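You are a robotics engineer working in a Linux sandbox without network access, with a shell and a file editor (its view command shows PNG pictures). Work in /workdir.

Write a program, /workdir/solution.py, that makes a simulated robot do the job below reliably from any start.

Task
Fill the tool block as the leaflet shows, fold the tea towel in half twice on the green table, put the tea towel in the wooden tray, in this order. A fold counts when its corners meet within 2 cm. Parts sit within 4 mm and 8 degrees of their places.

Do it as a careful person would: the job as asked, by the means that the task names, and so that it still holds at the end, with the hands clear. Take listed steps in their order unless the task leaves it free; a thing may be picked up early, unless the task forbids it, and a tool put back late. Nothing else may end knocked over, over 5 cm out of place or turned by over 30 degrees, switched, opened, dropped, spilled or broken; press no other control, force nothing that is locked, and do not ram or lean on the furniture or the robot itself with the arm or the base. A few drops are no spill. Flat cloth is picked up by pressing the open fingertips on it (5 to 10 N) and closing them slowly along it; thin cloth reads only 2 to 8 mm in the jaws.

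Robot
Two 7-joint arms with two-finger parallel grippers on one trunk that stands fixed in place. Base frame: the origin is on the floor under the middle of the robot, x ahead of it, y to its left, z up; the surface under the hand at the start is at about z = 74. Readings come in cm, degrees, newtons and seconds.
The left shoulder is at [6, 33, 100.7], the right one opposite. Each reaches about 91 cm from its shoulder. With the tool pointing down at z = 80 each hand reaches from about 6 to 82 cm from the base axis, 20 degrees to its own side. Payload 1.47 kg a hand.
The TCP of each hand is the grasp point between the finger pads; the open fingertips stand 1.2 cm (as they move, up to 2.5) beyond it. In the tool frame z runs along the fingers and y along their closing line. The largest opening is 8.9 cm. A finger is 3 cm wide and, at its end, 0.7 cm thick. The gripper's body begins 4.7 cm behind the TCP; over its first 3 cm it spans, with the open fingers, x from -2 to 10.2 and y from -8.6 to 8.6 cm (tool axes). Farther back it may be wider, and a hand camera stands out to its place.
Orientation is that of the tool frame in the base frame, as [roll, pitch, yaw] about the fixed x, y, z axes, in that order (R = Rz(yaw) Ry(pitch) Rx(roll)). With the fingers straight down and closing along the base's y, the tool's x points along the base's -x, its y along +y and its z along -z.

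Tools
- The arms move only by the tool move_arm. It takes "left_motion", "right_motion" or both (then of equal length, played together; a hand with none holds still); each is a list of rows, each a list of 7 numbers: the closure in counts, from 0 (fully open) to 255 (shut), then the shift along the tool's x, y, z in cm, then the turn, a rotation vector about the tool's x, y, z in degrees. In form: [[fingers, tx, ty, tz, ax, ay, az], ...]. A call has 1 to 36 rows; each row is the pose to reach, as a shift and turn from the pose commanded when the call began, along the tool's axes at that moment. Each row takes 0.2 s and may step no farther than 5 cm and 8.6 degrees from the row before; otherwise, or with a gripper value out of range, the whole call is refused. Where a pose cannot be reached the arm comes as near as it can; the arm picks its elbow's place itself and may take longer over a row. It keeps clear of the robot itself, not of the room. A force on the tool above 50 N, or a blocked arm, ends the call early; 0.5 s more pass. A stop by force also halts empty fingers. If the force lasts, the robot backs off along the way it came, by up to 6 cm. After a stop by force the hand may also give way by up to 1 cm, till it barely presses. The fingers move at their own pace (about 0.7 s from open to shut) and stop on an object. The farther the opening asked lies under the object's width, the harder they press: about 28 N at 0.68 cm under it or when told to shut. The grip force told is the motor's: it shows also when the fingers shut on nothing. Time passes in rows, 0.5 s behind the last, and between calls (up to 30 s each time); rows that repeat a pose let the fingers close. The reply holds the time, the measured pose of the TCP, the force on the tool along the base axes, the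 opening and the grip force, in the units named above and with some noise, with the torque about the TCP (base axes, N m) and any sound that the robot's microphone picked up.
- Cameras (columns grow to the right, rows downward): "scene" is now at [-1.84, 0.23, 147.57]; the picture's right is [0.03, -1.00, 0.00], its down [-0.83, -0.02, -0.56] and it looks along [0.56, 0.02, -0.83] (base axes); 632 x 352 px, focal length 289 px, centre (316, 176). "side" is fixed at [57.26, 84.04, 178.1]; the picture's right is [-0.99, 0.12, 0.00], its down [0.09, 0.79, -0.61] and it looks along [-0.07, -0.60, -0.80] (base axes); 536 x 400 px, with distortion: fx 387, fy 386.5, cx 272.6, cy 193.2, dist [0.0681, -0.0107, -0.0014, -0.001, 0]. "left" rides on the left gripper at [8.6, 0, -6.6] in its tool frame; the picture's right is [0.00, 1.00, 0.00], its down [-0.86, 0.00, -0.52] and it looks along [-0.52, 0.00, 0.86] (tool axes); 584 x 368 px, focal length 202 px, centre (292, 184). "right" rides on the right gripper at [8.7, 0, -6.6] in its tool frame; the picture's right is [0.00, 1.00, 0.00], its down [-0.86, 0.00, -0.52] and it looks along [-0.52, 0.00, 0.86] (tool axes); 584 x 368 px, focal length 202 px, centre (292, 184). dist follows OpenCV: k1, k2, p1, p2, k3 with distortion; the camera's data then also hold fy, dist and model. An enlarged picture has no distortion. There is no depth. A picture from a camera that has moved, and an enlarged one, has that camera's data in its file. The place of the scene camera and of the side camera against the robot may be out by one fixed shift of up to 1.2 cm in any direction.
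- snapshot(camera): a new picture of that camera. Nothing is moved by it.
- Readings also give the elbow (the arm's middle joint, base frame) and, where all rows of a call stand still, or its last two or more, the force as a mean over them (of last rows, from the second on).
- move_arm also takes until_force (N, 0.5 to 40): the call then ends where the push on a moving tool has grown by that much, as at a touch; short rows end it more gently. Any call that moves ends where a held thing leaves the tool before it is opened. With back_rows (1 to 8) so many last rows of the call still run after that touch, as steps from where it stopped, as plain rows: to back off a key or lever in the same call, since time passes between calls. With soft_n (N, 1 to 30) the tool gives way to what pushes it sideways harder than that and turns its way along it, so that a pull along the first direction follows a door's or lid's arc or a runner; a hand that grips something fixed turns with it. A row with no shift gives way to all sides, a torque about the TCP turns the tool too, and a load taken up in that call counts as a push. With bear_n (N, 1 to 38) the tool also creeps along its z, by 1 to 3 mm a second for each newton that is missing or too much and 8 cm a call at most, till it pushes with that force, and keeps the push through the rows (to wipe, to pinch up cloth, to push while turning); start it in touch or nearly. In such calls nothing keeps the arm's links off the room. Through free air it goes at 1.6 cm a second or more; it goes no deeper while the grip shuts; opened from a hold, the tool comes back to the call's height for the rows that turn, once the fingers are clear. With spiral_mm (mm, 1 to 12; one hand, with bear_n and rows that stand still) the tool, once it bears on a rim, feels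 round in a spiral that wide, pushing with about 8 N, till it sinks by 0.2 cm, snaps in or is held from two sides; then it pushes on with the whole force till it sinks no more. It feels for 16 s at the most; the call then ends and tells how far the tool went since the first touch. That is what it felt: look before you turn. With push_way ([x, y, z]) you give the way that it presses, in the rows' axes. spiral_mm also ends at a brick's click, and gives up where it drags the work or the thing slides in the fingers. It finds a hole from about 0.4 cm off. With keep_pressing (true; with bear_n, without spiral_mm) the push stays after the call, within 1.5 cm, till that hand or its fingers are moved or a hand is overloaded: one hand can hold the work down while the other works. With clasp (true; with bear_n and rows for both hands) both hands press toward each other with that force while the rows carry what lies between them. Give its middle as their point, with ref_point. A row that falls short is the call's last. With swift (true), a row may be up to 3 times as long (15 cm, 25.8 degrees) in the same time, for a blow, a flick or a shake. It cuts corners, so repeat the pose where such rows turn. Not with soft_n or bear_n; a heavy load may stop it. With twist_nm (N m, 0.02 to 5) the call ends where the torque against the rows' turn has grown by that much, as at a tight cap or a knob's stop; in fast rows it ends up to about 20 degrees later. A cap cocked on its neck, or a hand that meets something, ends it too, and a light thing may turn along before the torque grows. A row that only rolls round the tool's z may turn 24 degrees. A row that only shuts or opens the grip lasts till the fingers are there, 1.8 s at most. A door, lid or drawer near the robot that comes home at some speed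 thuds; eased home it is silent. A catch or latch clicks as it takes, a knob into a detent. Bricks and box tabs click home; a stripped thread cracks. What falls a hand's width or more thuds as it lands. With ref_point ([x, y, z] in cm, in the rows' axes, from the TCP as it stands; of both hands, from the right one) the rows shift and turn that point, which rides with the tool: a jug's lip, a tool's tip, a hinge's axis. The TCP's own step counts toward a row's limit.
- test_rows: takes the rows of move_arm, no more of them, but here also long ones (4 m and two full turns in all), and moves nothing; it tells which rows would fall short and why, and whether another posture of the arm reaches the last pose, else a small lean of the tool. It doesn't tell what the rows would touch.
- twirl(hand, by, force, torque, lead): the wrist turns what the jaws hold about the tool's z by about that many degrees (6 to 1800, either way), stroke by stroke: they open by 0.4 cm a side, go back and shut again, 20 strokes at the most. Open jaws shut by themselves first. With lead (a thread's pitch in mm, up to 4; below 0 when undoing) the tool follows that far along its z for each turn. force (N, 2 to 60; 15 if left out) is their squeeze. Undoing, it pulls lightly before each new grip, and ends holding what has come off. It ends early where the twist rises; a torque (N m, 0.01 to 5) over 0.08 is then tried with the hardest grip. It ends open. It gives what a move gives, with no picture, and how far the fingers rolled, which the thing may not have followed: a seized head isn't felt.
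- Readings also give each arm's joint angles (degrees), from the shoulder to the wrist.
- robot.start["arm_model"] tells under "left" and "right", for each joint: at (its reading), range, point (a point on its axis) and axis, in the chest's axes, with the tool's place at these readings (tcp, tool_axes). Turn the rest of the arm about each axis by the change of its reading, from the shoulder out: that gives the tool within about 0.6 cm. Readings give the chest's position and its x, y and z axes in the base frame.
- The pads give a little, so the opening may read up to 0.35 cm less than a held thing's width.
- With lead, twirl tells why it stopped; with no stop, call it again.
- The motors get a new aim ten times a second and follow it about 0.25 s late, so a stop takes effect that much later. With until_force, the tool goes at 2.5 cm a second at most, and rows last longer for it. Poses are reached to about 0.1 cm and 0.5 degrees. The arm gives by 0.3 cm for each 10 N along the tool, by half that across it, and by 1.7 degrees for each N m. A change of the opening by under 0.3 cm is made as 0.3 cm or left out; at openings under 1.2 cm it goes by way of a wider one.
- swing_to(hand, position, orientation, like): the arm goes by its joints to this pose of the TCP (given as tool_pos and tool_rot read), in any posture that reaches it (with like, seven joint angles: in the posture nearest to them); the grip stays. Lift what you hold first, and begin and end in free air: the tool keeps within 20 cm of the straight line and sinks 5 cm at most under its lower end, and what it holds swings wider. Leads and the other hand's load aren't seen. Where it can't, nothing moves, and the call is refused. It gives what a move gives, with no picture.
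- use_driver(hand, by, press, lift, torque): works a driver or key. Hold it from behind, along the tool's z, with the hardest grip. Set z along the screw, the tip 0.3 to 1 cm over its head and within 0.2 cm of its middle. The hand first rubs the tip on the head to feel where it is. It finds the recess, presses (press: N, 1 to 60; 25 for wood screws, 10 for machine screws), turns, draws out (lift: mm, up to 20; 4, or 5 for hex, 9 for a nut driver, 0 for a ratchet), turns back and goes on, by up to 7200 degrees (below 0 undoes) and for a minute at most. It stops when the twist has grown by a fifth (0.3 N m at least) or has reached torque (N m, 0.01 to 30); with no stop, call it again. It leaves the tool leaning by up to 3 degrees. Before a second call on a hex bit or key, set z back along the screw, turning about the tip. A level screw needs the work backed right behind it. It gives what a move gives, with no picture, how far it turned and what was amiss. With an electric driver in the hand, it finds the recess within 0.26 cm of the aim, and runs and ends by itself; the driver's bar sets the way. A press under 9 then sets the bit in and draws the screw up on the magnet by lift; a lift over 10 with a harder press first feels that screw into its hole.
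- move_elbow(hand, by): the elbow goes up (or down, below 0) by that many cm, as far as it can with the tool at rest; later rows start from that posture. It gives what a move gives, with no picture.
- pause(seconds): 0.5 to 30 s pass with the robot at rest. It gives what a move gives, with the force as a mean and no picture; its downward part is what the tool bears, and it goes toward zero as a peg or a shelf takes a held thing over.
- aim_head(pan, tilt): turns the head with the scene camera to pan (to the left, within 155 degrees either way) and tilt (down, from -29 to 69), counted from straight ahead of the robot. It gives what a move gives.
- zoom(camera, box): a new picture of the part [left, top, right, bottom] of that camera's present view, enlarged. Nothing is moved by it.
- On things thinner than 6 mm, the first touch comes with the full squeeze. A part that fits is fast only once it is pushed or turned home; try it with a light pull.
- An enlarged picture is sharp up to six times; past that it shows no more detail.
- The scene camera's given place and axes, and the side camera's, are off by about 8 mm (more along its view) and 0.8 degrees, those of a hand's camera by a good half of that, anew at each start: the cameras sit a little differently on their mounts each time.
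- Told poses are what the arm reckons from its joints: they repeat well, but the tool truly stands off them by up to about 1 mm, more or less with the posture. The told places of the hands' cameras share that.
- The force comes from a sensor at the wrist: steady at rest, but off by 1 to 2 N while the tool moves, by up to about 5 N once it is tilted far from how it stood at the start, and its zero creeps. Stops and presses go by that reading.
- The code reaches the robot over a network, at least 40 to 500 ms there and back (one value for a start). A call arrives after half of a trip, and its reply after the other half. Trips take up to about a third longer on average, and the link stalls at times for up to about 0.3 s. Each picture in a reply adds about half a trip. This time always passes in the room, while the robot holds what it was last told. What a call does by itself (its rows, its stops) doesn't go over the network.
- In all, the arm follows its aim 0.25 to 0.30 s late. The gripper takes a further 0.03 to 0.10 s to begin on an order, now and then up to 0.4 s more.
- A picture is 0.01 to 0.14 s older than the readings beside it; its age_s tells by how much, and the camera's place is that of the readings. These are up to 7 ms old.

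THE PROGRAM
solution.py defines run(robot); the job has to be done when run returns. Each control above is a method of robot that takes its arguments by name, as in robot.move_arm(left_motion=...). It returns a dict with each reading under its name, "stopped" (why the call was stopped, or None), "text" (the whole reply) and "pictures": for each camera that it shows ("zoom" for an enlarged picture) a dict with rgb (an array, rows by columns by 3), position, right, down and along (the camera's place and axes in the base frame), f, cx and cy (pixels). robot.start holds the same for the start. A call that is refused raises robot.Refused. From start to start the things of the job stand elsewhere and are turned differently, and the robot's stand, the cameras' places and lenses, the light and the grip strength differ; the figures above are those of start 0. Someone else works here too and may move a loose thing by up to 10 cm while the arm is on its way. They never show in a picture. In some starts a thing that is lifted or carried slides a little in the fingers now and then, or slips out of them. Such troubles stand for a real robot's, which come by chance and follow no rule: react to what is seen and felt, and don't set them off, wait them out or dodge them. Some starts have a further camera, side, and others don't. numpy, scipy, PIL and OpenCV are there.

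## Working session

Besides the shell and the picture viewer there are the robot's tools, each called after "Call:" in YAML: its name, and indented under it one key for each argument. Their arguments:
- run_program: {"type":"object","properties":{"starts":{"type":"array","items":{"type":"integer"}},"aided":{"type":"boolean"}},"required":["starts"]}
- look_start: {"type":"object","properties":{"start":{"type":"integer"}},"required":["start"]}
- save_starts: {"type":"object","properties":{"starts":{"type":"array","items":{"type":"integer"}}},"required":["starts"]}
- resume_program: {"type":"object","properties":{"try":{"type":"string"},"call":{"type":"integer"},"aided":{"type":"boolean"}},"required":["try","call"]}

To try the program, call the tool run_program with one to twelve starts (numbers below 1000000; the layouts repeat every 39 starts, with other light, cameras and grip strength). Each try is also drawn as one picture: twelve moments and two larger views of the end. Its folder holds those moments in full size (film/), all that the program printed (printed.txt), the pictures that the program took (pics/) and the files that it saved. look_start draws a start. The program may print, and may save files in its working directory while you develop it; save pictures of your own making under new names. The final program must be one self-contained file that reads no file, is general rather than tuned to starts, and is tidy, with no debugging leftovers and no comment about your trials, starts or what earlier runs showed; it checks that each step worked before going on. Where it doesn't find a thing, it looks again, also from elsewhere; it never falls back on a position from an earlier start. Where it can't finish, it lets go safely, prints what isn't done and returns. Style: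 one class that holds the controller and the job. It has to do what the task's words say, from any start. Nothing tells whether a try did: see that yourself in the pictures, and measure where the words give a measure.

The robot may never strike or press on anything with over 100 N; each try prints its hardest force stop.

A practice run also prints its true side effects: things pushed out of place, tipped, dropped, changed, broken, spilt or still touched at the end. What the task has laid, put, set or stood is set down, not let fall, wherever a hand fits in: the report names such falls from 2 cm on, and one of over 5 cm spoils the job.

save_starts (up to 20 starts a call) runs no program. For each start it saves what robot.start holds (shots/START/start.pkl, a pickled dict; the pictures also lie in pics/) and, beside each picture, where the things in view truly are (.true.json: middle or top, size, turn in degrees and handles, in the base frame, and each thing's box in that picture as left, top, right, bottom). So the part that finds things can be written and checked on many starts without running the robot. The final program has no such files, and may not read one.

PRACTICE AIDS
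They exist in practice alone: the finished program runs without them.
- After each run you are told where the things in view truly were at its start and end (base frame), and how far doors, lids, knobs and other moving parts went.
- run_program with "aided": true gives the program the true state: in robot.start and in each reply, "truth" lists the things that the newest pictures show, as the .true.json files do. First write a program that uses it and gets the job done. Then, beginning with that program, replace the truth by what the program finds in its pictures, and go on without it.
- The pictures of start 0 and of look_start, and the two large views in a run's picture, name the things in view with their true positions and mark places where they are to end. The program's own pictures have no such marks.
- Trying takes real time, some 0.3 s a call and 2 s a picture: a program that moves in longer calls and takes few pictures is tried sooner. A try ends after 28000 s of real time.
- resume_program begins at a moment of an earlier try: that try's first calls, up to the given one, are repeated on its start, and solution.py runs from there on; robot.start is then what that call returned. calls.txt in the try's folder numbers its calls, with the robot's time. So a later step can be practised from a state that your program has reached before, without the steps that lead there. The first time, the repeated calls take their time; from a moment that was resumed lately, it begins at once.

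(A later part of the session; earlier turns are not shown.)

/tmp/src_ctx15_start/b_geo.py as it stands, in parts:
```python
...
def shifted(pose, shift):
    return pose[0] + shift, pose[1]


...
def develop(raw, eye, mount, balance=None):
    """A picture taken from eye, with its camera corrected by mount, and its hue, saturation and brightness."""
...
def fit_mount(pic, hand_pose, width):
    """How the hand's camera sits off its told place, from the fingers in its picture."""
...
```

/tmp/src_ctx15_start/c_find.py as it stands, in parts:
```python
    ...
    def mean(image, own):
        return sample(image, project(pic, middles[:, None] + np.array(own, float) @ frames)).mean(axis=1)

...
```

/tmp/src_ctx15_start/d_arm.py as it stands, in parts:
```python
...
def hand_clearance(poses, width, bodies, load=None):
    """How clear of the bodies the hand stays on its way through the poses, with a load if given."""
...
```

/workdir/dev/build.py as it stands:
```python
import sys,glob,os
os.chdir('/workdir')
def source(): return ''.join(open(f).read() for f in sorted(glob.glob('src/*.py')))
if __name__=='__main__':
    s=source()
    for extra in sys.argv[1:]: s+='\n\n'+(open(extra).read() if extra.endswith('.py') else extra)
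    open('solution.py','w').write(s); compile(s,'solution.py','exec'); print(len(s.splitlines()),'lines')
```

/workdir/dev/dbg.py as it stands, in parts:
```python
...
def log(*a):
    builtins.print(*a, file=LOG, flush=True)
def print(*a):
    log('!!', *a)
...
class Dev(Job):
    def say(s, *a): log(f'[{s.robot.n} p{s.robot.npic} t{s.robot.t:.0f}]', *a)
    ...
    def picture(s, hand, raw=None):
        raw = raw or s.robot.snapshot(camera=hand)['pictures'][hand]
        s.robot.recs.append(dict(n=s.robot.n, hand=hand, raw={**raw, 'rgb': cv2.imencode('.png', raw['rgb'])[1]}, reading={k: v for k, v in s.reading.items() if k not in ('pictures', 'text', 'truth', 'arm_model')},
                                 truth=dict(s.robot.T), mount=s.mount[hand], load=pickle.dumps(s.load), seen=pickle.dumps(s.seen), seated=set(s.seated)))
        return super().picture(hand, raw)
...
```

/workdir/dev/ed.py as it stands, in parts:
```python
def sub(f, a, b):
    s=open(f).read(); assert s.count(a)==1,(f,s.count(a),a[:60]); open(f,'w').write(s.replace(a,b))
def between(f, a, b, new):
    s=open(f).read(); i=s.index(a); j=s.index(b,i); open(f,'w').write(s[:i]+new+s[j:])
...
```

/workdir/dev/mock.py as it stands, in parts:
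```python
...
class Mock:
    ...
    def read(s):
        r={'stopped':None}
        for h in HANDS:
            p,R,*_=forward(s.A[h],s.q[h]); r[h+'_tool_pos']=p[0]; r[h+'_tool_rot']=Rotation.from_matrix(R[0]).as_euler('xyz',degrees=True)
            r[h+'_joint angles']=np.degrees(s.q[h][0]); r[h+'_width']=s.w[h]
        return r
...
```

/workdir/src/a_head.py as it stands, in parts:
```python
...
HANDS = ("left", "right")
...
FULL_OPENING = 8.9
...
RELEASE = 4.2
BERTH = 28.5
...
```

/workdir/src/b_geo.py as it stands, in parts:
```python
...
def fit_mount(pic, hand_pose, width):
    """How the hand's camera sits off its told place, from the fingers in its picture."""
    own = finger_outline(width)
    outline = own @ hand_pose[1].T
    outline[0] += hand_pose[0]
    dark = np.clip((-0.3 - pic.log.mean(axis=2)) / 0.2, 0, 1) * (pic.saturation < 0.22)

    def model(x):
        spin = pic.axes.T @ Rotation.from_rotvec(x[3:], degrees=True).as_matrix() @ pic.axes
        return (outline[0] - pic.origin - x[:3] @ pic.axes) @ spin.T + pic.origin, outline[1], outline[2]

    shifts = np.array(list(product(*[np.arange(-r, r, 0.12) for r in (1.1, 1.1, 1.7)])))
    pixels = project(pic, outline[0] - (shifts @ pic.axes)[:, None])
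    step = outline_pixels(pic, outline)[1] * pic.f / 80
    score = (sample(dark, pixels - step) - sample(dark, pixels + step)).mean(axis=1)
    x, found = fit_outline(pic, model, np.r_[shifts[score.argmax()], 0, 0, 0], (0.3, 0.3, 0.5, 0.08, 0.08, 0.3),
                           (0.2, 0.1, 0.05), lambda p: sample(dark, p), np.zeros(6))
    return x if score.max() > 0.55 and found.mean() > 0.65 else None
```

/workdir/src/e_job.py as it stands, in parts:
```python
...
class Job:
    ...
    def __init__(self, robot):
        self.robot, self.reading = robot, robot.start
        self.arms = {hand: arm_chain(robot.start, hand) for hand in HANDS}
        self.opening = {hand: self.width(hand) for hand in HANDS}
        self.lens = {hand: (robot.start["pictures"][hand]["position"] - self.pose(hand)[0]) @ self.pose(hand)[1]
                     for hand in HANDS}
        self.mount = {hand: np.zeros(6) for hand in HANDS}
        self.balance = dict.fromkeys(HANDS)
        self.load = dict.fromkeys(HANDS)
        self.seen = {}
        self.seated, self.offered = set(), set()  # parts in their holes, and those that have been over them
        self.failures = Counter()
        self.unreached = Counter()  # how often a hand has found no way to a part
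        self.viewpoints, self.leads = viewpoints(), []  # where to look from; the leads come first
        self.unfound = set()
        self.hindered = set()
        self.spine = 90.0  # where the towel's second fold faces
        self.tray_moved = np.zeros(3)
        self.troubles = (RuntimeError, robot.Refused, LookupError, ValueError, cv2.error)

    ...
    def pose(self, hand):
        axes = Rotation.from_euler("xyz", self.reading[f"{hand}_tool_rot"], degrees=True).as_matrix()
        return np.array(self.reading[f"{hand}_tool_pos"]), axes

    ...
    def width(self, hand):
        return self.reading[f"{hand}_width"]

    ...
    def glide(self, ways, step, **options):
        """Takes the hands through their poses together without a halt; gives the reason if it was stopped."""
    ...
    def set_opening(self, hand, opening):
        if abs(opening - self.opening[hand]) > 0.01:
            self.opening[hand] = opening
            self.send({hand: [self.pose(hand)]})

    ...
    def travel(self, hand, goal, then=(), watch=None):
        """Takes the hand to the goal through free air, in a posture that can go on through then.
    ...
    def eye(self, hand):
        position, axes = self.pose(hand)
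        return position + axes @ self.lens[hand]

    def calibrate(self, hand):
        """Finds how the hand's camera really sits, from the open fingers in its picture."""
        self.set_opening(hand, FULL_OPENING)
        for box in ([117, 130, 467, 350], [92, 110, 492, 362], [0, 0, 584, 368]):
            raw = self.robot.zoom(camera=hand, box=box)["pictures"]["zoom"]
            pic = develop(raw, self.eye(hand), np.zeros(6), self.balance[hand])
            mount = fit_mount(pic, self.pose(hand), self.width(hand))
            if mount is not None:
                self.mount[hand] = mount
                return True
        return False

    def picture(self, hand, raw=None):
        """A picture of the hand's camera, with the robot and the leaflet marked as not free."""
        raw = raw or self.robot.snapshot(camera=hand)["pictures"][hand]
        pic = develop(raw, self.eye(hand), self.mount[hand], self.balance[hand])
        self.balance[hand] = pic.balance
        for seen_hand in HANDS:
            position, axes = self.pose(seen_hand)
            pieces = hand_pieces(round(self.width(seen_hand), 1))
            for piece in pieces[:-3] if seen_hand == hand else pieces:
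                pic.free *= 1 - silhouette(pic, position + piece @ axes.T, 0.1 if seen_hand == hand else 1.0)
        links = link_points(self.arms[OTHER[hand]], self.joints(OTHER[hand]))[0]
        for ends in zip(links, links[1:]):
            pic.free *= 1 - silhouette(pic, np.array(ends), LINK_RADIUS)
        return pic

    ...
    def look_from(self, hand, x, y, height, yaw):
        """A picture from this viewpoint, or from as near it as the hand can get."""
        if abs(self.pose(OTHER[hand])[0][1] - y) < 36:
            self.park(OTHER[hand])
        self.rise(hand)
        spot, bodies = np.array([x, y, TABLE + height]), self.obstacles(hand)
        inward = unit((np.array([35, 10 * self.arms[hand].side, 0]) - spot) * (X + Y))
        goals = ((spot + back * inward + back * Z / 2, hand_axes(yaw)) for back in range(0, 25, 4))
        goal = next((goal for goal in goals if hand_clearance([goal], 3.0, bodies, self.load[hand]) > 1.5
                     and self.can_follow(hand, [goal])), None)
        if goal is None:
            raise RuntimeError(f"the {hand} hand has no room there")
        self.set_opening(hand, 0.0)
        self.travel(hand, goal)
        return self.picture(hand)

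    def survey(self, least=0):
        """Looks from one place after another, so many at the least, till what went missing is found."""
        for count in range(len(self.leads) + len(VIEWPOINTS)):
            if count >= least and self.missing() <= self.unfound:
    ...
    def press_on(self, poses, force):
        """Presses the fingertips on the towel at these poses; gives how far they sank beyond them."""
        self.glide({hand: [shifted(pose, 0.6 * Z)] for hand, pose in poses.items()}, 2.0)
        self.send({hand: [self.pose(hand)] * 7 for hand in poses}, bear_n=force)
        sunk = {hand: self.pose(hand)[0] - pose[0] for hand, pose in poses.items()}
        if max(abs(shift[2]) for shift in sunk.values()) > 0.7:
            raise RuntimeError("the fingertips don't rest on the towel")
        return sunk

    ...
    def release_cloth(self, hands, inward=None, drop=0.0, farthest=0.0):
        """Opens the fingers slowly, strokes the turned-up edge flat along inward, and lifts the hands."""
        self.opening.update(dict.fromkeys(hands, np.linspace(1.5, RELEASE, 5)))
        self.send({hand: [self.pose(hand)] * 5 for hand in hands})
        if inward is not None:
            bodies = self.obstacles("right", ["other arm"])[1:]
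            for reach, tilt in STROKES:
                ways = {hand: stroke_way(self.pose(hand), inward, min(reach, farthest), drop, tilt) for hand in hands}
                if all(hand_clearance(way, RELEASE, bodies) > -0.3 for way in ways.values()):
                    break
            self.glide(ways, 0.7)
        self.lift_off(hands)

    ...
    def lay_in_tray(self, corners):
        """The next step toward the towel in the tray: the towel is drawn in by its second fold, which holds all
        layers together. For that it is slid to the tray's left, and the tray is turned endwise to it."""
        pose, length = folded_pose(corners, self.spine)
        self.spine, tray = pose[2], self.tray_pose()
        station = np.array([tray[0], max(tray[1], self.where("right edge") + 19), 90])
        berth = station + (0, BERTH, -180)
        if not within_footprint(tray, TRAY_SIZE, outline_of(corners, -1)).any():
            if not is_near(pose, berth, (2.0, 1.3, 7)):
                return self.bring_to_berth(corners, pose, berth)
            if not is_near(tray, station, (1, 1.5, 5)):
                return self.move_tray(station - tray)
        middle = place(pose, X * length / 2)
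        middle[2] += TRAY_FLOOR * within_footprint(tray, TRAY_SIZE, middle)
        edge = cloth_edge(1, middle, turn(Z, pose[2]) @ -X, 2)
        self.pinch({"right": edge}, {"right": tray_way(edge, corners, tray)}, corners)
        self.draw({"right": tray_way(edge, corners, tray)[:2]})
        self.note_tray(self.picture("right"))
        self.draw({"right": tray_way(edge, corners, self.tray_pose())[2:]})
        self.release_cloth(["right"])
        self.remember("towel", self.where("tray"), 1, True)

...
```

View /workdir/view/a.png

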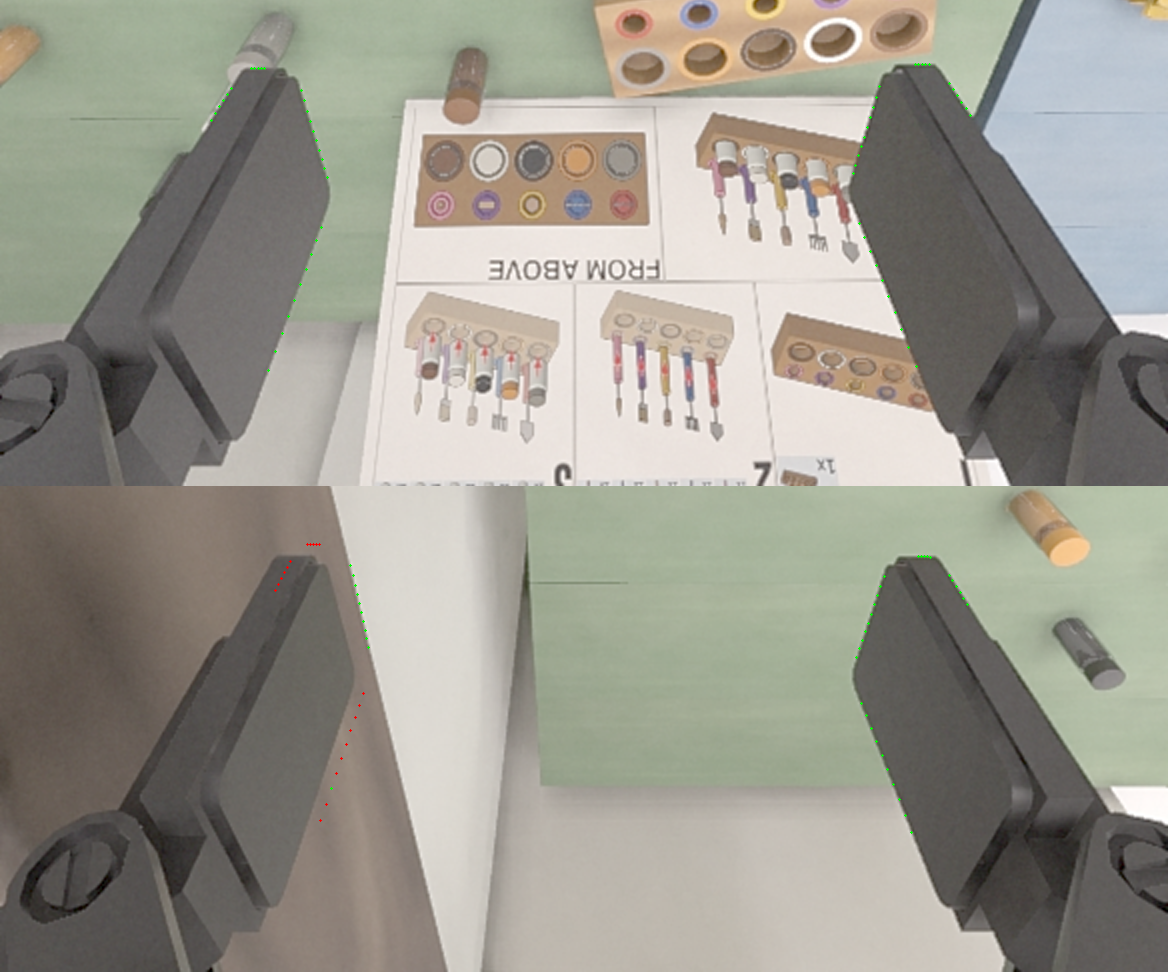

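```bash
cd /workdir; sed -n '/^def cloth_edge/,$p' src/d_arm.py; grep -n "def tip_pose" -B1 -A8 src/d_arm.py; cat runs/*/pics/000_left.json | grep -o '"f": [0-9.]*' | sort | uniq -c; ls runs/*/pics/003_zoom.png 2>/dev/null | wc -l; cat dev/ed.py; cat dev/dbg.py | head -120
```

```text
def cloth_edge(side, point, inward, folds):
    """An edge for the arm of this side to pinch: the inner fingertip's spot, the hand's axes and its opening."""
    bite, step = PINCHES[folds].bite, PINCHES[folds].step
    return Record(spot=point + bite * inward, inward=inward, axes=hand_axes(heading(inward) - 90 * side),
                  bite=bite, step=step, opening=bite + 1.5)


def fold_way(start, end, height, drop, axes):
    """The arch on which pinched cloth is laid over from start to end, both on the table."""
    arch = ((0.05, 3), (0.25, 0.75 * height), (0.5, height), (0.72, 0.8 * height), (0.92, drop + 2), (1, drop))
    return [tip_pose(start + (end - start) * share + up * Z, axes) for share, up in arch]


def stroke_way(pose, inward, reach, drop, tilt):
    """The way on which the open fingers stroke a turned-up edge flat, the leading one raised by a tilt."""
    start = pose[0] + pose[1][:, 2] * fingertip(RELEASE) - drop * Z
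    raised, axes = start + Z * (RELEASE / 2 + 0.7) * np.sin(np.radians(tilt)), turn(np.cross(inward, Z), tilt) @ pose[1]
    return [tip_pose(start + 0.5 * inward, pose[1], RELEASE),
            *(tip_pose(raised + way * inward, axes, RELEASE) for way in (2.5, reach))]


def folded_pose(corners, spine):
    """The twice folded towel's pose, with its x toward the second fold (which faces about spine), and its length."""
    along = max((corners[1] + corners[2] - corners[0] - corners[3]) / 2,
                (corners[2] + corners[3] - corners[0] - corners[1]) / 2, key=norm)
    return np.r_[corners.mean(axis=0)[:2], spine + wrap(heading(along) - spine, 180)], norm(along)


def tray_way(edge, corners, tray):
    """The way on which the folded towel is drawn by its second fold over the rim and into the tray."""
    onward = turn(Z, tray[2]) @ -X
    spin = turn(Z, heading(onward) - heading(-edge.inward))
    end = place(tray, (0, 0, 0)) + spin @ (edge.spot - corners.mean(axis=0)) + 0.2 * onward
    return [tip_pose(edge.spot + (end - edge.spot) * share + up * Z, spin @ edge.axes) for share, up in CROSSING]


def free_routes(start, goal, width, bodies, load=None):
    """Ways between two poses, low and short ones first.

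    They keep the hand well clear of the bodies, except on its way straight up and straight down.
    """
    def room(*poses):
        return hand_clearance(poses, width, bodies, load)

    leaving, arriving = (min(0.3, room(pose) - 0.15) for pose in (start, goal))
    if norm(start[0] - goal[0]) < 2.5 and room(start, goal) > min(leaving, arriving):
        yield [goal]
    lowest, inward = min(start[0][2], goal[0][2]), unit((35 - start[0][0], -start[0][1], 0))
    choices = product((0, 2, 4, 6.5, 9, 12, 16, 20, 25), ((0, 0), (7, 0), (15, 0), (0, 6)))
    for rise, (back, away) in sorted(choices, key=lambda c: c[0] + 0.8 * c[1][0] + 3 * c[1][1]):
        first, last = (shifted(pose, max(lowest + rise - pose[0][2], 0) * Z) for pose in (start, goal))
        first = shifted(first, away * inward)
        middle = shifted(between(first, last, 1, 1, 2)[0], -back * X)
        if room(first, middle, last) > 1.2 and room(start, first) > leaving and room(last, goal) > arriving:
            yield [first, middle, last, goal]


def split_route(route, distance):
    """A route from its first pose on, in two parts; the second begins so far from its end."""
    for k in range(1, len(route)):
        for pose in between(route[k - 1], route[k], 1, 180):
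            if norm(pose[0] - route[-1][0]) < distance:
                return [*route[1:k], pose], route[k:]
    return route[1:], []


def viewpoints():
    """The round of viewpoints without end, each time a little different."""
    chance = np.random.default_rng(0)
    yield from VIEWPOINTS
    for hand, *view in cycle(VIEWPOINTS):
        yield hand, *(view + chance.uniform(-1, 1, 4) * (6, 8, 4, 30))


def perch(pose):
    """A place in free air near the robot, from which the arm can change its posture."""
    return np.clip(pose[0], (36, -36, TABLE + 30), (50, 42, TABLE + 30)), pose[1]
175-
176:def tip_pose(tip, axes, opening=0.0):
177-    """The hand's pose that has the middle between its fingertips at this place."""
178-    return tip - axes[:, 2] * fingertip(opening), axes
179-
180-
181-def pinch_pose(edge, opening):
182-    """The hand's pose at an edge of the cloth, with its inner fingertip on the layers and the outer on the table."""
183-    gap = max(opening, 1.2)
184-    tilt = np.clip(np.arcsin(edge.step / (gap + 0.7)), 0, 0.26)
    241 "f": 202.0
2
def sub(f, a, b):
    s=open(f).read(); assert s.count(a)==1,(f,s.count(a),a[:60]); open(f,'w').write(s.replace(a,b))
def between(f, a, b, new):
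    s=open(f).read(); i=s.index(a); j=s.index(b,i); open(f,'w').write(s[:i]+new+s[j:])
A,B,C,D,E,G,M='src/a_head.py','src/b_geo.py','src/c_find.py','src/d_arm.py','src/e_job.py','dev/dbg.py','dev/mock.py'
# ---- development wrapper: logs to log.txt, compares with the truth in aided runs
import time, traceback, pickle, builtins
np.set_printoptions(precision=2, suppress=True, linewidth=220)
LOG = open('log.txt', 'w')
def log(*a):
    builtins.print(*a, file=LOG, flush=True)
def print(*a):
    log('!!', *a)
LEN = dict(red=15.2, blue=14.2, yellow=14.2, purple=14.8, pink=15.0)
TNAME = {c: ('little ' + n if c in TOOLS else n) for c, n in NAMES.items()}
class Spy:
    def __init__(s, robot):
        s.r, s.start, s.Refused, s.n, s.T, s.t, s.npic, s.recs = robot, robot.start, robot.Refused, 0, {}, 0, 0, []
        s.take(robot.start)
    def take(s, r):
        for t in r.get('truth') or []:
            k = t['name'] + ('_top' if 'top' in t else '')
            o = s.T.get(k)
            if o and 'centre' in t and 'shirt' not in k and 'towel' not in k and norm(np.subtract(t['centre'], o['centre'])) > 1.5 and k not in s.busy:
                log(f'   [{s.n}] truth moved', k, o['centre'], '->', t['centre'], t.get('yaw'), t.get('tilt'))
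            s.T[k] = t
    busy = ()
    def __getattr__(s, name):
        def call(**kw):
            s.n += 1
            r = getattr(s.r, name)(**kw)
            s.t = r.get('time_s', s.t); s.take(r)
            if r.get('pictures'): s.npic += 1
            if r.get('stopped') and 'as much as was asked' not in r['stopped']: log(f'   [{s.n}] stopped:', r['stopped'][:160])
            i = r['text'].lower().find('sound')
            if i >= 0: log(f'   [{s.n}]', r['text'][i:i + 100].replace('\n', ' '))
            return r
        return call
class Dev(Job):
    def say(s, *a): log(f'[{s.robot.n} p{s.robot.npic} t{s.robot.t:.0f}]', *a)
    def tr(s, colour): return s.robot.T.get(TNAME[colour])
    def err(s, colour, foot, axis):
        t = s.tr(colour)
        if not t: return ''
        return f"err {foot + axis * LEN.get(colour, 6) / 2 - t['centre']} yaw {t['yaw']} tilt {t['tilt']}"
    inhand = {}
    def send(s, paths, **o):
        r = super().send(paths, **o)
        if 'spiral_mm' in o: s.say(' SPIRAL', s.reading['text'][:200].replace('\n', ' '))
        elif 'push_way' in o: s.say(' PUSH', s.pose('left')[0] - paths['left'][0][0])
        for h, L in s.load.items():
            t = L and s.tr(L.colour)
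            if t:
                p, R = s.pose(h); c = (t['centre'] - p) @ R; o = s.inhand.get(h)
                if o and o[0] is L and norm(c - o[1]) > 0.25:
                    s.say(' SLID', L.colour, 'hand', c - o[1], 'base', R @ (c - o[1]), 'tilt', t['tilt'], f'exp {np.degrees(np.arccos((R @ L.axis)[2])):.0f}', 'w', s.width(h), 'h', f'{p[2] - TABLE:.0f}')
                    o = None
                if not o or o[0] is not L: s.inhand[h] = (L, c)
        return r
    def picture(s, hand, raw=None):
        raw = raw or s.robot.snapshot(camera=hand)['pictures'][hand]
        s.robot.recs.append(dict(n=s.robot.n, hand=hand, raw={**raw, 'rgb': cv2.imencode('.png', raw['rgb'])[1]}, reading={k: v for k, v in s.reading.items() if k not in ('pictures', 'text', 'truth', 'arm_model')},
                                 truth=dict(s.robot.T), mount=s.mount[hand], load=pickle.dumps(s.load), seen=pickle.dumps(s.seen), seated=set(s.seated)))
        return super().picture(hand, raw)
    def look_round(s):
        super().look_round()
        s.say('mounts', s.mount['left'], s.mount['right'], 'missing', s.missing())
        for c in KIND:
            if c in s.seen and s.tr(c) and norm((s.where(c)[0] + s.where(c)[1] * LEN.get(c, 6) / 2 - s.tr(c)['centre'])) > 0.6: s.say('survey', c, s.err(c, *s.where(c)))
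    def pick(s, plan):
        s.robot.busy = ()
        s.say('pick', plan.colour, plan.hand, 'aside' * plan.aside, f'yaw {plan.yaw:.0f} lean {plan.lean} open {plan.opening:.1f}')
        super().pick(plan)
    def note_parts(s, pic, expected=None, **k):
        m = s.missing(); r = super().note_parts(pic, expected, **k)
        if r: s.robot.busy = (TNAME[expected],); s.say(' hover', s.err(expected, *s.where(expected)))
        for c in (m - s.missing()) & KIND.keys():
            if s.failures[c]: s.say(' refound', c, *(['in hole'] if c in s.seated else [*s.where(c), s.err(c, *s.where(c))]))
        return r
    def measure_load(s, pic, hand):
        L = s.load[hand]; f = L.foot
        super().measure_load(pic, hand)
        p, R = s.pose(hand)
        s.say(' load', L.foot - f, s.err(L.colour, p + R @ L.foot, R @ L.axis))
    def note_block(s, pic, hand):
        r = super().note_block(pic, hand); t = s.robot.T.get('tool block')
        if s.load[hand] and (not r or not t or norm((s.where('block')[:2] - t['centre'][:2])) > 0.12): s.say(' block', r, s.where('block') - [*t['centre'][:2], t['yaw'], 0] if t else s.where('block'))
        return r
    def let_go(s, hand, opening):
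        L = s.load[hand]; p, R = s.pose(hand)
        if L: s.say(' let go at', p + R @ L.foot - (s.seat(L.colour) if not L.aside else 0))
        super().let_go(hand, opening)
    def insert(s, hand, way):
        c = s.load[hand].colour; super().insert(hand, way); t = s.robot.T.get('tool block')
        if c in s.seated: s.say(' seated', s.err(c, s.seat(c), Z), f"dyaw {wrap(s.tr(c)['yaw'] - t['yaw'], 180):.0f}" if t and c in TOOLS else '')
    def look_from(s, *a):
        if s.seated or s.failures: s.say(' look', a[0], np.array(a[1:]).round(), s.missing())
        return super().look_from(*a)
    def swing(s, hand, pose, posture):
        super().swing(hand, pose, posture); s.say(' swing', hand, np.degrees(s.joints(hand)[0] - posture).round())
    def tc(s): return np.array(s.robot.T['tea towel']['own_corners']) if 'tea towel' in s.robot.T else None
    def look_at_towel(s):
        c = super().look_at_towel(); t = s.tc(); n = folds_of(c, 9)
        msg = f'towel folds {n} sides {np.linalg.norm(c - np.roll(c, -1, axis=0), axis=1).round(1)}'
        if t is not None:
            if n == 0: msg += f' err {(c - t)[:, :2].ravel().round(1)}'
            elif n == 1: msg += f' err {(c - t)[[0, 3], :2].ravel().round(1)} miss {t[1] - t[0]} {t[2] - t[3]}'
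            W = s.robot.T['wooden tray_top']
            if n == 2:
                d = t[0] - s.robot.T['tea towel']['centre']; F = turn(Z, heading(d) + 126)
                msg += f' miss {(t[1] - t[0]) @ F} {(t[2] - t[0]) @ F} {(t[3] - t[0]) @ F} MAX {max(norm(a - b) for a in t for b in t):.2f}'
            if n == 2: msg += f" top {s.robot.T['tea towel'].get('top_z', 0) - TABLE:.1f} tray err {wrap(s.where('tray') - [*W['top'][:2], W['yaw'] + 90], 180).round(1)} off {((s.robot.T['tea towel']['centre'] - np.array(W['top'])) @ turn(Z, W['yaw'] + 90))[:2].round(1)}"
        s.say(msg); return c
    def pinch(s, edges, *a):
        try: super().pinch(edges, *a)
        finally: s.say(' pinch', [], [s.width(h) for h in edges])
    def draw(s, ways, step=1.5):
        t = s.tc(); super().draw(ways, step)
        if len(ways) == 1: s.say(' held', s.width('right'))
        if t is not None and len(ways) == 2 and len(ways['right']) == 1: s.say(' drawn', (s.tc() - t)[[0, 3], :2].ravel(), f"{s.pose('right')[0][0] - s.p0:.1f}", 'T', [s.reading[h + '_ft_force'][1] for h in HANDS])
    def move_tray(s, c): s.robot.busy = ('wooden tray',); s.say(' tray', c.round(1)); super().move_tray(c)
    def draw_aside(s, c, f): s.say(' aside', f, round(s.lack_of_room(c, f), 1)); super().draw_aside(c, f)
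    def fold_lengthwise(s, c): s.p0 = c[1][0] - 4.6; super().fold_lengthwise(c)
def run(robot):
    job = Dev(Spy(robot)); t0 = time.time()
```

```bash
cd /workdir; cp -r src /tmp/src_ctx16_start; python - <<'EOF'
exec(open('dev/ed.py').read())
sub(B,'''    """How the hand's camera sits off its told place, from the fingers in its picture."""''',
 '''    """How the hand's camera sits off its told place, and the share of the worse finger's outline that fits."""''')
sub(B,'''    return x if score.max() > 0.55 and found.mean() > 0.65 else None''','''    return x, found.reshape(2, -1).mean(axis=1).min() * (score.max() > 0.55)''')
between(E,'    def calibrate(self, hand):','    def picture(self, hand','''    def calibrate(self, hand):
        """Finds how the hand's camera really sits, from the open fingers in its picture; keeps the best fit."""
        self.set_opening(hand, FULL_OPENING)
        raw = self.robot.zoom(camera=hand, box=[117, 130, 467, 350])["pictures"]["zoom"]
        pic = develop(raw, self.eye(hand), np.zeros(6), self.balance[hand])
        mount, share = fit_mount(pic, self.pose(hand), self.width(hand))
        if share > self.mount_fit[hand]:
            self.mount[hand], self.mount_fit[hand] = mount, share

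''')
sub(E,'''        self.balance = dict.fromkeys(HANDS)
''','''        self.mount_fit = dict.fromkeys(HANDS, 0.6)
        self.balance = dict.fromkeys(HANDS)
''')
sub(E,'''        self.travel(hand, goal)
        return self.picture(hand)
''','''        self.travel(hand, goal)
        if self.mount_fit[hand] < 0.85 and not self.load[hand] and hand_clearance([goal], FULL_OPENING, bodies) > 1:
            self.calibrate(hand)
            self.set_opening(hand, 0.0)
        return self.picture(hand)
''')
sub(E,'''        self.glide({hand: [shifted(pose, 0.6 * Z)] for hand, pose in poses.items()}, 2.0)
''','''        self.glide({hand: [shifted(pose, 0.6 * Z)] for hand, pose in poses.items()}, 0.5, until_force=8)
        if max(self.pose(hand)[0][2] - pose[0][2] for hand, pose in poses.items()) > 1.2:
            raise RuntimeError("something is in the way of the fingers")
''')
sub(E,'''        berth = station + (0, BERTH, -180)
''','''        berth = station + (0, BERTH + 0.5 * min(self.failures["towel"], 4), -180)
''')
sub(G,"s.say('mounts', s.mount['left'], s.mount['right'],","s.say('mounts', s.mount['left'], s.mount['right'], s.mount_fit,")
EOF
ls runs/*/pics/003_zoom.png; sed -n 120,200p dev/dbg.py; cat dev/exp_t2.py; cat dev/exp_t5.py; cat dev/f1.py; cat dev/f2.py
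```

```text
runs/003_start0/pics/003_zoom.png
runs/072_start27310/pics/003_zoom.png
    job = Dev(Spy(robot)); t0 = time.time()
    try:
        MAIN(job)
    except Exception:
        log(traceback.format_exc())
    job.say('END', f'real {time.time() - t0:.0f}', 'cpu', round(time.process_time()))
    pickle.dump(job.robot.recs, open('recs.pkl', 'wb'))
def MAIN(job): job.run()
def MAIN(s):
    for h in HANDS: s.calibrate(h)
    for h in HANDS: s.note_furniture(s.picture(h, s.robot.start['pictures'][h]), h)
    t = s.robot.T; tb = t['green table_top']['top']; B = t['tool block']; W = t['wooden tray_top']
    s.remember('near edge', tb[0] - 39, .1); s.remember('right edge', tb[1] - 59, .1); s.remember('block', np.array([*B['centre'][:2], B['yaw'], 0]), 1)
    if 'tray' not in s.seen: s.remember('tray', np.array([*W['top'][:2], W['yaw'] + 90]), 100)
    if 'towel' not in s.seen: s.remember('towel', np.array([*t['tea towel']['centre'][:2], 90]), 100)
    s.put_towel_away()
class Dev(Dev):
    def lay_in_tray(s, c): raise KeyboardInterrupt
_M = MAIN
def MAIN(s):
    try: _M(s)
    except KeyboardInterrupt: pass
import re,sys,glob,numpy as np
def arrs(l): return [np.array([float(x.strip(",")) for x in g.split()]) for g in re.findall(r'\[([^\]p]*)\]',l)]
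def f(v): return '('+' '.join(f'{x:.1f}'.replace('0.','.') for x in v)+')'
for r in sys.argv[1:]:
  for d in sorted(glob.glob(f'runs/{r}_*')):
    L=open(d+'/log.txt').read().split('\n')
    i=[k for k,l in enumerate(L) if 'drawn' in l]
    if not i: continue
    i=i[-1]; a=[l for l in L[:i] if 'folds 0' in l][-1]; b=[l for l in L[i:] if 'folds 1' in l][0]
    e=arrs(a)[1].reshape(4,2); yaw=np.degrees(-(e[2,0]+e[3,0]-e[0,0]-e[1,0])/80.6)
    print(d[5:8],int(d.split('start')[1])%39, 'err',f(e.ravel()),f'yaw {yaw:.1f}', 'drawn',f(arrs(L[i])[0]), 'miss',*map(f,arrs(b)[2:4]), 'err1', f(arrs(b)[1]))
import re,sys,glob,numpy as np
np.set_printoptions(precision=1,suppress=True,linewidth=200,floatmode='fixed')
def tri(l,n=3): return np.array([[float(x) for x in g.split()] for g in re.findall(r'\[([^\]]*)\]',l.split('miss')[1])[:n]])
def f(v): return '('+' '.join(f'{x:.1f}'.replace('0.','.') for x in v)+')'
for r in sys.argv[1:]:
  for d in sorted(glob.glob(f'runs/{r}_*')):
    try: L=open(d+'/log.txt').read().split('\n')
    except: continue
    for i,l in enumerate(L):
        if 'folds 1' in l and 'miss' in l:
            rest=[x for x in L[i+1:] if ' pinch' in x or 'towel folds' in x][:2]
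            if len(rest)==2 and ' pinch' in rest[0] and 'MAX' in rest[1]:
                a=tri(l,2); b=tri(rest[1])
                print(d[5:8],d.split('start')[1], f(a[1]), rest[0].split('pinch')[1].replace('0.','.'), *map(f,b[1:]), re.search(r'MAX (\S+)',rest[1])[1])
```

```bash
cd /workdir; python - <<'EOF'
exec(open('dev/ed.py').read())
sub(E,'''        self.opening.update(dict.fromkeys(hands, np.linspace(1.5, RELEASE, 5)))
''','''        self.opening.update({hand: np.maximum(np.linspace(1.5, RELEASE, 5), self.width(hand)) for hand in hands})
''')
EOF
python dev/build.py dev/dbg.py dev/exp_t2.py; cat runs/072_start27310/calls.txt | head -6
```

```text
2281 lines
1 0.2 s zoom
2 0.5 s zoom
3 0.8 s zoom
4 1.2 s zoom
5 6.5 s move_arm
6 9.0 s move_arm
```

Call:
run_program:
  starts: [27389,15650,7801,11707,11731,27310]
  aided: true

```text
start 27389: the program ran to its end; ended at 194 s after 89 calls; force stops 0; side effects: none; picture: runs/109_start27389/film.png
truly, at the start (base frame, cm): tool block middle [61.7, 39.0, 76.0], turned 101.0 degrees; little spade middle [40.5, 30.6, 74.7], turned -180.0 degrees; little rake middle [30.1, 37.2, 74.7], turned -176.0 degrees; little tamper middle [44.3, 29.8, 74.7], turned -177.0 degrees; little brush middle [35.9, 29.7, 74.7], turned -179.0 degrees; little dibber middle [51.8, 31.9, 74.7], turned -177.0 degrees; gravel vial middle [64.1, 1.5, 77.0], turned -94.0 degrees; sand vial middle [65.2, -19.1, 77.0], turned -141.0 degrees; charcoal vial middle [79.8, -10.1, 77.0], turned -64.0 degrees; chalk vial middle [69.9, -1.9, 77.0], turned -22.0 degrees; bark vial middle [67.7, 16.5, 77.0], turned -131.0 degrees; tea towel middle [44.1, -1.5, 74.1], its own corners [[29.5, -22.1, 74.1], [57.6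, -22.0, 74.1], [58.1, 18.2, 74.1], [29.9, 18.2, 74.1]], 100% lying open; green table top [66.5, 0.0, 74.0], turned 90.0 degrees; wooden tray top [45.1, -39.1, 74.5], turned 111.0 degrees; wooden tray middle [45.1, -39.1, 75.4], turned -69.0 degrees
truly, at the end (base frame, cm): tool block middle [61.7, 39.0, 76.0], turned 101.0 degrees; little spade middle [40.5, 30.6, 74.7], turned -180.0 degrees; little rake middle [30.1, 37.2, 74.7], turned -176.0 degrees; little tamper middle [44.3, 29.8, 74.7], turned -177.0 degrees; little brush middle [35.9, 29.7, 74.7], turned -179.0 degrees; little dibber middle [51.8, 31.9, 74.7], turned -177.0 degrees; gravel vial middle [64.1, 1.5, 77.0], turned -94.0 degrees; sand vial middle [65.2, -19.1, 77.0], turned -141.0 degrees; charcoal vial middle [79.8, -10.1, 77.0], turned -64.0 degrees; chalk vial middle [69.9, -1.9, 77.0], turned -22.0 degrees; bark vial middle [67.7, 16.5, 77.0], turned -131.0 degrees; tea towel middle [44.3, -39.9, 74.9], its own corners [[55.1, -44.3, 74.6], [54.8, -44.2, 74.8], [55.4, -44.6, 74.9], [54.4, -45.1, 75.7]], 27% lying open; green table top [66.5, 0.0, 74.0], turned 90.0 degrees; wooden tray top [44.7, -39.1, 74.5], turned 110.0 degrees; wooden tray middle [44.7, -39.1, 75.4], turned -70.0 degrees; folded yellow t-shirt middle [51.5, 76.8, 77.1], turned -89.0 degrees

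start 15650: the program ran to its end; ended at 216 s after 89 calls; force stops 0; side effects: none; picture: runs/109_start15650/film.png
truly, at the start (base frame, cm): tool block middle [61.7, 39.0, 76.0], turned 101.0 degrees; little spade middle [40.5, 30.6, 74.7], turned -180.0 degrees; little rake middle [30.1, 37.2, 74.7], turned -176.0 degrees; little tamper middle [44.3, 29.8, 74.7], turned -177.0 degrees; little brush middle [35.9, 29.7, 74.7], turned -179.0 degrees; little dibber middle [51.8, 31.9, 74.7], turned -177.0 degrees; gravel vial middle [64.1, 1.5, 77.0], turned -94.0 degrees; sand vial middle [65.2, -19.1, 77.0], turned -141.0 degrees; charcoal vial middle [79.8, -10.1, 77.0], turned -64.0 degrees; chalk vial middle [69.9, -1.9, 77.0], turned -22.0 degrees; bark vial middle [67.7, 16.5, 77.0], turned -131.0 degrees; tea towel middle [44.1, -1.5, 74.1], its own corners [[29.5, -22.1, 74.1], [57.6, -22.0, 74.1], [58.1, 18.2, 74.1], [29.9, 18.2, 74.1]], 100% lying open; green table top [66.5, 0.0, 74.0], turned 90.0 degrees; wooden tray top [45.1, -39.1, 74.5], turned 111.0 degrees; wooden tray middle [45.1, -39.1, 75.4], turned -69.0 degrees; tool block leaflet middle [81.5, 31.7, 87.3], turned -90.0 degrees
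truly, at the end (base frame, cm): tool block middle [61.7, 39.0, 76.0], turned 101.0 degrees; little spade middle [40.5, 30.6, 74.7], turned -180.0 degrees; little rake middle [30.1, 37.2, 74.7], turned -176.0 degrees; little tamper middle [44.3, 29.8, 74.7], turned -177.0 degrees; little brush middle [35.9, 29.7, 74.7], turned -179.0 degrees; little dibber middle [51.8, 31.9, 74.7], turned -177.0 degrees; gravel vial middle [64.1, 1.5, 77.0], turned -94.0 degrees; sand vial middle [65.2, -19.1, 77.0], turned -141.0 degrees; charcoal vial middle [79.8, -10.1, 77.0], turned -64.0 degrees; chalk vial middle [69.9, -1.9, 77.0], turned -22.0 degrees; bark vial middle [67.7, 16.5, 77.0], turned -131.0 degrees; tea towel middle [44.0, -39.7, 74.9], its own corners [[54.9, -43.8, 74.6], [54.6, -43.4, 74.8], [55.2, -44.4, 74.9], [54.4, -44.2, 75.9]], 28% lying open; green table top [66.5, 0.0, 74.0], turned 90.0 degrees; wooden tray top [44.8, -39.0, 74.5], turned 110.0 degrees; wooden tray middle [44.8, -39.0, 75.4], turned -70.0 degrees; folded yellow t-shirt middle [51.5, 76.8, 77.1], turned -89.0 degrees

start 7801: the program ran to its end; ended at 194 s after 87 calls; force stops 0; side effects: none; picture: runs/109_start7801/film.png
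truly, at the start (base frame, cm): tool block middle [61.5, 37.5, 76.0], turned -90.0 degrees; little spade middle [40.7, 29.3, 74.7], turned 171.0 degrees; little rake middle [31.8, 28.1, 74.7], turned 173.0 degrees; little tamper middle [45.3, 33.1, 74.7], turned -180.0 degrees; little brush middle [36.1, 31.4, 74.7], turned -180.0 degrees; little dibber middle [50.0, 26.7, 74.7], turned 167.0 degrees; gravel vial middle [78.3, -8.0, 77.0], turned -59.0 degrees; sand vial middle [63.2, -1.7, 77.0], turned -170.0 degrees; charcoal vial middle [73.3, -16.1, 77.0], turned 92.0 degrees; chalk vial middle [69.7, 6.3, 77.0], turned 8.0 degrees; bark vial middle [69.9, -1.0, 77.0], turned 100.0 degrees; tea towel middle [43.7, -1.8, 74.1], its own corners [[27.3, -21.0, 74.1], [55.3, -23.5, 74.1], [59.4, 16.6, 74.1], [31.4, 19.1, 74.1]], 100% lying open; green table top [66.5, 0.0, 74.0], turned 90.0 degrees; wooden tray top [46.1, -38.9, 74.5], turned 99.0 degrees
truly, at the end (base frame, cm): tool block middle [61.5, 37.5, 76.0], turned -90.0 degrees; little spade middle [40.7, 29.3, 74.7], turned 171.0 degrees; little rake middle [31.8, 28.1, 74.7], turned 173.0 degrees; little tamper middle [45.3, 33.1, 74.7], turned -180.0 degrees; little brush middle [36.1, 31.4, 74.7], turned -180.0 degrees; little dibber middle [50.0, 26.7, 74.7], turned 167.0 degrees; gravel vial middle [78.3, -8.0, 77.0], turned -59.0 degrees; sand vial middle [63.2, -1.7, 77.0], turned -170.0 degrees; charcoal vial middle [73.3, -16.1, 77.0], turned 92.0 degrees; chalk vial middle [69.7, 6.3, 77.0], turned 8.0 degrees; bark vial middle [69.9, -1.0, 77.0], turned 100.0 degrees; tea towel middle [45.5, -40.2, 74.9], its own corners [[54.8, -46.9, 74.6], [54.7, -46.6, 74.8], [55.4, -47.3, 74.9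], [54.9, -46.9, 75.5]], 28% lying open; green table top [66.5, 0.0, 74.0], turned 90.0 degrees; wooden tray top [46.5, -39.5, 74.5], turned 96.0 degrees; wooden tray middle [46.5, -39.5, 75.4], turned -84.0 degrees; folded yellow t-shirt middle [51.5, 76.8, 77.1], turned -89.0 degrees

start 11707: the program ran to its end; ended at 212 s after 87 calls; force stops 0; side effects: none; picture: runs/109_start11707/film.png
truly, at the start (base frame, cm): tool block middle [56.3, 49.5, 76.0], turned -86.0 degrees; little spade middle [35.4, 37.5, 74.7], turned 174.0 degrees; little rake middle [25.7, 35.6, 74.7], turned -172.0 degrees; little tamper middle [40.4, 38.9, 74.7], turned -174.0 degrees; little brush middle [30.6, 37.1, 74.7], turned -180.0 degrees; little dibber middle [45.2, 42.4, 74.7], turned -174.0 degrees; gravel vial middle [41.7, 25.2, 77.0], turned 176.0 degrees; sand vial middle [64.5, 14.2, 77.0], turned 98.0 degrees; charcoal vial middle [63.8, 2.6, 77.0], turned 99.0 degrees; chalk vial middle [63.7, 24.9, 77.0], turned -23.0 degrees; bark vial middle [32.3, 24.8, 77.0], turned 144.0 degrees; tea towel middle [40.9, 0.1, 74.1], its own corners [[26.1, -20.4, 74.1], [54.2, -20.5, 74.1], [55.0, 19.7, 74.1], [26.9, 19.9, 74.1]], 100% lying open; green table top [61.5, 5.0, 74.0], turned 90.0 degrees; wooden tray top [44.5, -36.8, 74.5], turned 63.0 degrees
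truly, at the end (base frame, cm): tool block middle [56.3, 49.5, 76.0], turned -86.0 degrees; little spade middle [35.4, 37.5, 74.7], turned 174.0 degrees; little rake middle [25.7, 35.6, 74.7], turned -172.0 degrees; little tamper middle [40.4, 38.9, 74.7], turned -174.0 degrees; little brush middle [30.6, 37.1, 74.7], turned -180.0 degrees; little dibber middle [45.2, 42.4, 74.7], turned -174.0 degrees; gravel vial middle [41.7, 25.2, 77.0], turned 176.0 degrees; sand vial middle [64.5, 14.2, 77.0], turned 98.0 degrees; charcoal vial middle [63.8, 2.6, 77.0], turned 99.0 degrees; chalk vial middle [63.7, 24.9, 77.0], turned -23.0 degrees; bark vial middle [32.3, 24.8, 77.0], turned 144.0 degrees; tea towel middle [43.1, -36.7, 74.9], its own corners [[47.0, -47.4, 74.6], [47.0, -47.1, 74.8], [47.0, -48.4, 74.9], [46.2, -47.6, 75.5]], 29% lying open; green table top [61.5, 5.0, 74.0], turned 90.0 degrees; wooden tray top [44.3, -36.6, 74.5], turned 63.0 degrees; wooden tray middle [44.3, -36.6, 75.4], turned -117.0 degrees; folded yellow t-shirt middle [46.5, 81.8, 77.1], turned -89.0 degrees

start 11731: the program ran to its end; ended at 213 s after 89 calls; force stops 0; side effects: none; picture: runs/109_start11731/film.png
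truly, at the start (base frame, cm): tool block middle [56.7, 27.6, 76.0], turned -86.0 degrees; little spade middle [36.3, 23.6, 74.7], turned -178.0 degrees; little rake middle [25.8, 26.4, 74.7], turned 170.0 degrees; little tamper middle [41.8, 18.1, 74.7], turned 173.0 degrees; little brush middle [31.5, 24.3, 74.7], turned 175.0 degrees; little dibber middle [46.9, 26.0, 74.7], turned 179.0 degrees; gravel vial middle [61.7, -0.4, 77.0], turned -83.0 degrees; sand vial middle [56.6, -10.2, 77.0], turned 167.0 degrees; charcoal vial middle [57.9, -15.8, 77.0], turned 168.0 degrees; chalk vial middle [75.0, -10.1, 77.0], turned -41.0 degrees; bark vial middle [67.8, -5.2, 77.0], turned -10.0 degrees; tea towel middle [38.1, -13.9, 74.1], its own corners [[24.5, -35.2, 74.1], [52.5, -33.8, 74.1], [51.1, 6.5, 74.1], [23.0, 5.1, 74.1]], 100% lying open; green table top [61.5, -10.0, 74.0], turned 90.0 degrees; wooden tray top [49.6, -47.1, 74.5], turned 90.0 degrees; tool block leaflet middle [77.8, 25.1, 87.3], turned -98.0 degrees
truly, at the end (base frame, cm): tool block middle [56.7, 27.6, 76.0], turned -86.0 degrees; little spade middle [36.3, 23.6, 74.7], turned -178.0 degrees; little rake middle [25.8, 26.4, 74.7], turned 170.0 degrees; little tamper middle [41.8, 18.1, 74.7], turned 173.0 degrees; little brush middle [31.5, 24.3, 74.7], turned 175.0 degrees; little dibber middle [46.9, 26.0, 74.7], turned 179.0 degrees; gravel vial middle [61.7, -0.4, 77.0], turned -83.0 degrees; sand vial middle [57.4, -10.5, 77.0], turned 172.0 degrees; charcoal vial middle [57.9, -15.8, 77.0], turned 168.0 degrees; chalk vial middle [75.0, -10.1, 77.0], turned -41.0 degrees; bark vial middle [67.8, -5.2, 77.0], turned -10.0 degrees; tea towel middle [49.2, -48.3, 75.0],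 its own corners [[57.2, -56.6, 74.6], [56.9, -56.5, 74.8], [57.5, -57.3, 74.9], [56.3, -57.1, 75.5]], 28% lying open; green table top [61.5, -10.0, 74.0], turned 90.0 degrees; wooden tray top [50.0, -47.7, 74.5], turned 88.0 degrees; wooden tray middle [50.0, -47.7, 75.4], turned -92.0 degrees; folded yellow t-shirt middle [46.5, 66.8, 77.1], turned -89.0 degrees

start 27310: the program ran to its end; ended at 215 s after 95 calls; force stops 0; side effects: none; picture: runs/109_start27310/film.png
truly, at the start (base frame, cm): tool block middle [58.4, 25.4, 76.0], turned -86.0 degrees; little spade middle [40.5, 24.9, 74.7], turned -175.0 degrees; little rake middle [30.4, 25.9, 74.7], turned -173.0 degrees; little tamper middle [45.3, 23.1, 74.7], turned -180.0 degrees; little brush middle [35.7, 23.7, 74.7], turned -178.0 degrees; little dibber middle [49.5, 17.4, 74.7], turned -171.0 degrees; gravel vial middle [61.7, -5.4, 77.0], turned -170.0 degrees; sand vial middle [76.2, -5.6, 77.0], turned -76.0 degrees; charcoal vial middle [79.6, -18.9, 77.0], turned -17.0 degrees; chalk vial middle [73.9, -18.1, 77.0], turned -21.0 degrees; bark vial middle [65.0, 5.0, 77.0], turned -136.0 degrees; tea towel middle [42.8, -14.1, 74.1], its own corners [[27.4, -34.1, 74.1], [55.6, -35.1, 74.1], [57.5, 5.1, 74.1], [29.4, 6.1, 74.1]], 100% lying open; green table top [66.5, -10.0, 74.0], turned 90.0 degrees; wooden tray top [57.1, -48.0, 74.5], turned 105.0 degrees; wooden tray middle [57.1, -48.0, 75.4], turned -75.0 degrees
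truly, at the end (base frame, cm): tool block middle [58.4, 25.4, 76.0], turned -86.0 degrees; little spade middle [40.5, 24.9, 74.7], turned -175.0 degrees; little rake middle [30.4, 25.9, 74.7], turned -173.0 degrees; little tamper middle [45.3, 23.1, 74.7], turned -180.0 degrees; little brush middle [35.7, 23.7, 74.7], turned -178.0 degrees; little dibber middle [49.5, 17.4, 74.7], turned -171.0 degrees; gravel vial middle [61.6, -5.4, 77.0], turned -172.0 degrees; sand vial middle [76.2, -5.6, 77.0], turned -76.0 degrees; charcoal vial middle [79.6, -18.9, 77.0], turned -17.0 degrees; chalk vial middle [73.9, -18.1, 77.0], turned -21.0 degrees; bark vial middle [65.0, 5.0, 77.0], turned -136.0 degrees; tea towel middle [55.9, -48.4, 74.9], its own corners [[65.7, -53.5, 74.6], [65.6, -53.7, 74.7], [66.5, -54.2, 74.7], [65.6, -54.2, 75.1]], 28% lying open; green table top [66.5, -10.0, 74.0], turned 90.0 degrees; wooden tray top [56.8, -47.9, 74.5], turned 105.0 degrees; wooden tray middle [56.8, -47.9, 75.4], turned -75.0 degrees; folded yellow t-shirt middle [51.5, 66.8, 77.1], turned -89.0 degrees
```

```bash
cd /workdir; cat > dev/ends.py <<'EOF'
import sys,glob,re
for r in sys.argv[1:]:
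  for d in sorted(glob.glob(f'runs/{r}_*')):
    L=open(d+'/log.txt').read().split('\n')
    mx=[re.search(r'MAX (\S+)',l)[1] for l in L if 'MAX' in l]
    held=[l.split('held')[1].strip() for l in L if ' held' in l]
    T=[l.split(' T ')[1] for l in L if 'drawn' in l]
    f1=[l.split('miss')[1] for l in L if 'folds 1' in l and 'miss' in l]
    print(d[5:],int(d.split('start')[1])%39,'MAX',mx[:1],mx[-1:],'held',held[-1:],'T',T,'f1',f1[:1],[l[:90] for l in L if l.startswith('!!') or 'stopped' in l or 'Traceback' in l])
EOF
python dev/ends.py 109; grep -h "towel folds [01]" runs/109_start{27389,15650}/log.txt | cut -c1-200
```

```text
109_start11707 7 MAX ['1.73'] ['1.30'] held ['0.32'] T ['[-1.5, 1.4]'] f1 [' [0.3 0.2 0.8] [-0.5 -0.2  0.6]'] ['   [47] stopped: stopped in row 3 (right hand): the held thing left the tool; the commande']
109_start11731 31 MAX ['1.57'] ['1.37'] held ['0.37'] T ['[-0.8, 1.3]'] f1 [' [0.3 0.4 0.8] [-0.5 -0.4  0.4]'] ['   [47] stopped: stopped in row 3 (right hand): the held thing left the tool; the commande']
109_start15650 11 MAX ['1.60'] ['1.45'] held ['0.36'] T ['[-0.5, 0.7]'] f1 [' [0.5 0.2 0.8] [-0.8 -0.3  0.5]'] ['   [49] stopped: stopped in row 3 (right hand): the held thing left the tool; the commande']
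109_start27310 10 MAX ['1.39'] ['1.07'] held ['0.33'] T ['[-0.4, 0.5]'] f1 [' [0.1 0.4 0.5] [-0.5 -0.3  0.7]'] ['   [42] stopped: stopped in row 3 (right hand): the held thing left the tool; the commande', '   [66] stopped: stopped in row 3 (right hand): the held thing left the tool; the commande']
109_start27389 11 MAX ['1.72'] ['1.53'] held ['0.31'] T ['[-0.3, -0.1]'] f1 [' [0.2 0.5 0.7] [-0.1 -0.2  0.2]'] ['   [49] stopped: stopped in row 3 (right hand): the held thing left the tool; the commande']
109_start7801 1 MAX ['1.17'] ['0.99'] held ['0.43'] T ['[-1.0, 1.3]'] f1 [' [0.3 0.2 0.6] [-0.8 -0.4  0.9]'] ['   [47] stopped: stopped in row 3 (right hand): the held thing left the tool; the commande']
[11 p4 t15] towel folds 0 sides [28.  39.5 28.  39.8] err [-0.3  0.4 -0.4  0.5 -0.3 -0.2 -0.1 -0.2]
[30 p6 t65] towel folds 1 sides [14.  40.6 14.3 39.8] err [-0.2  0.3 -0.1 -0.2] miss [0.2 0.5 0.7] [-0.1 -0.2  0.2]
[11 p4 t17] towel folds 0 sides [28.  39.8 28.3 39.8] err [-0.3  0.4 -0.4  0.5 -0.1  0.  -0.1 -0.2]
[30 p6 t72] towel folds 1 sides [14.  41.  14.3 39.8] err [-0.2  0.2 -0.6 -0.2] miss [0.5 0.2 0.8] [-0.8 -0.3  0.5]
```

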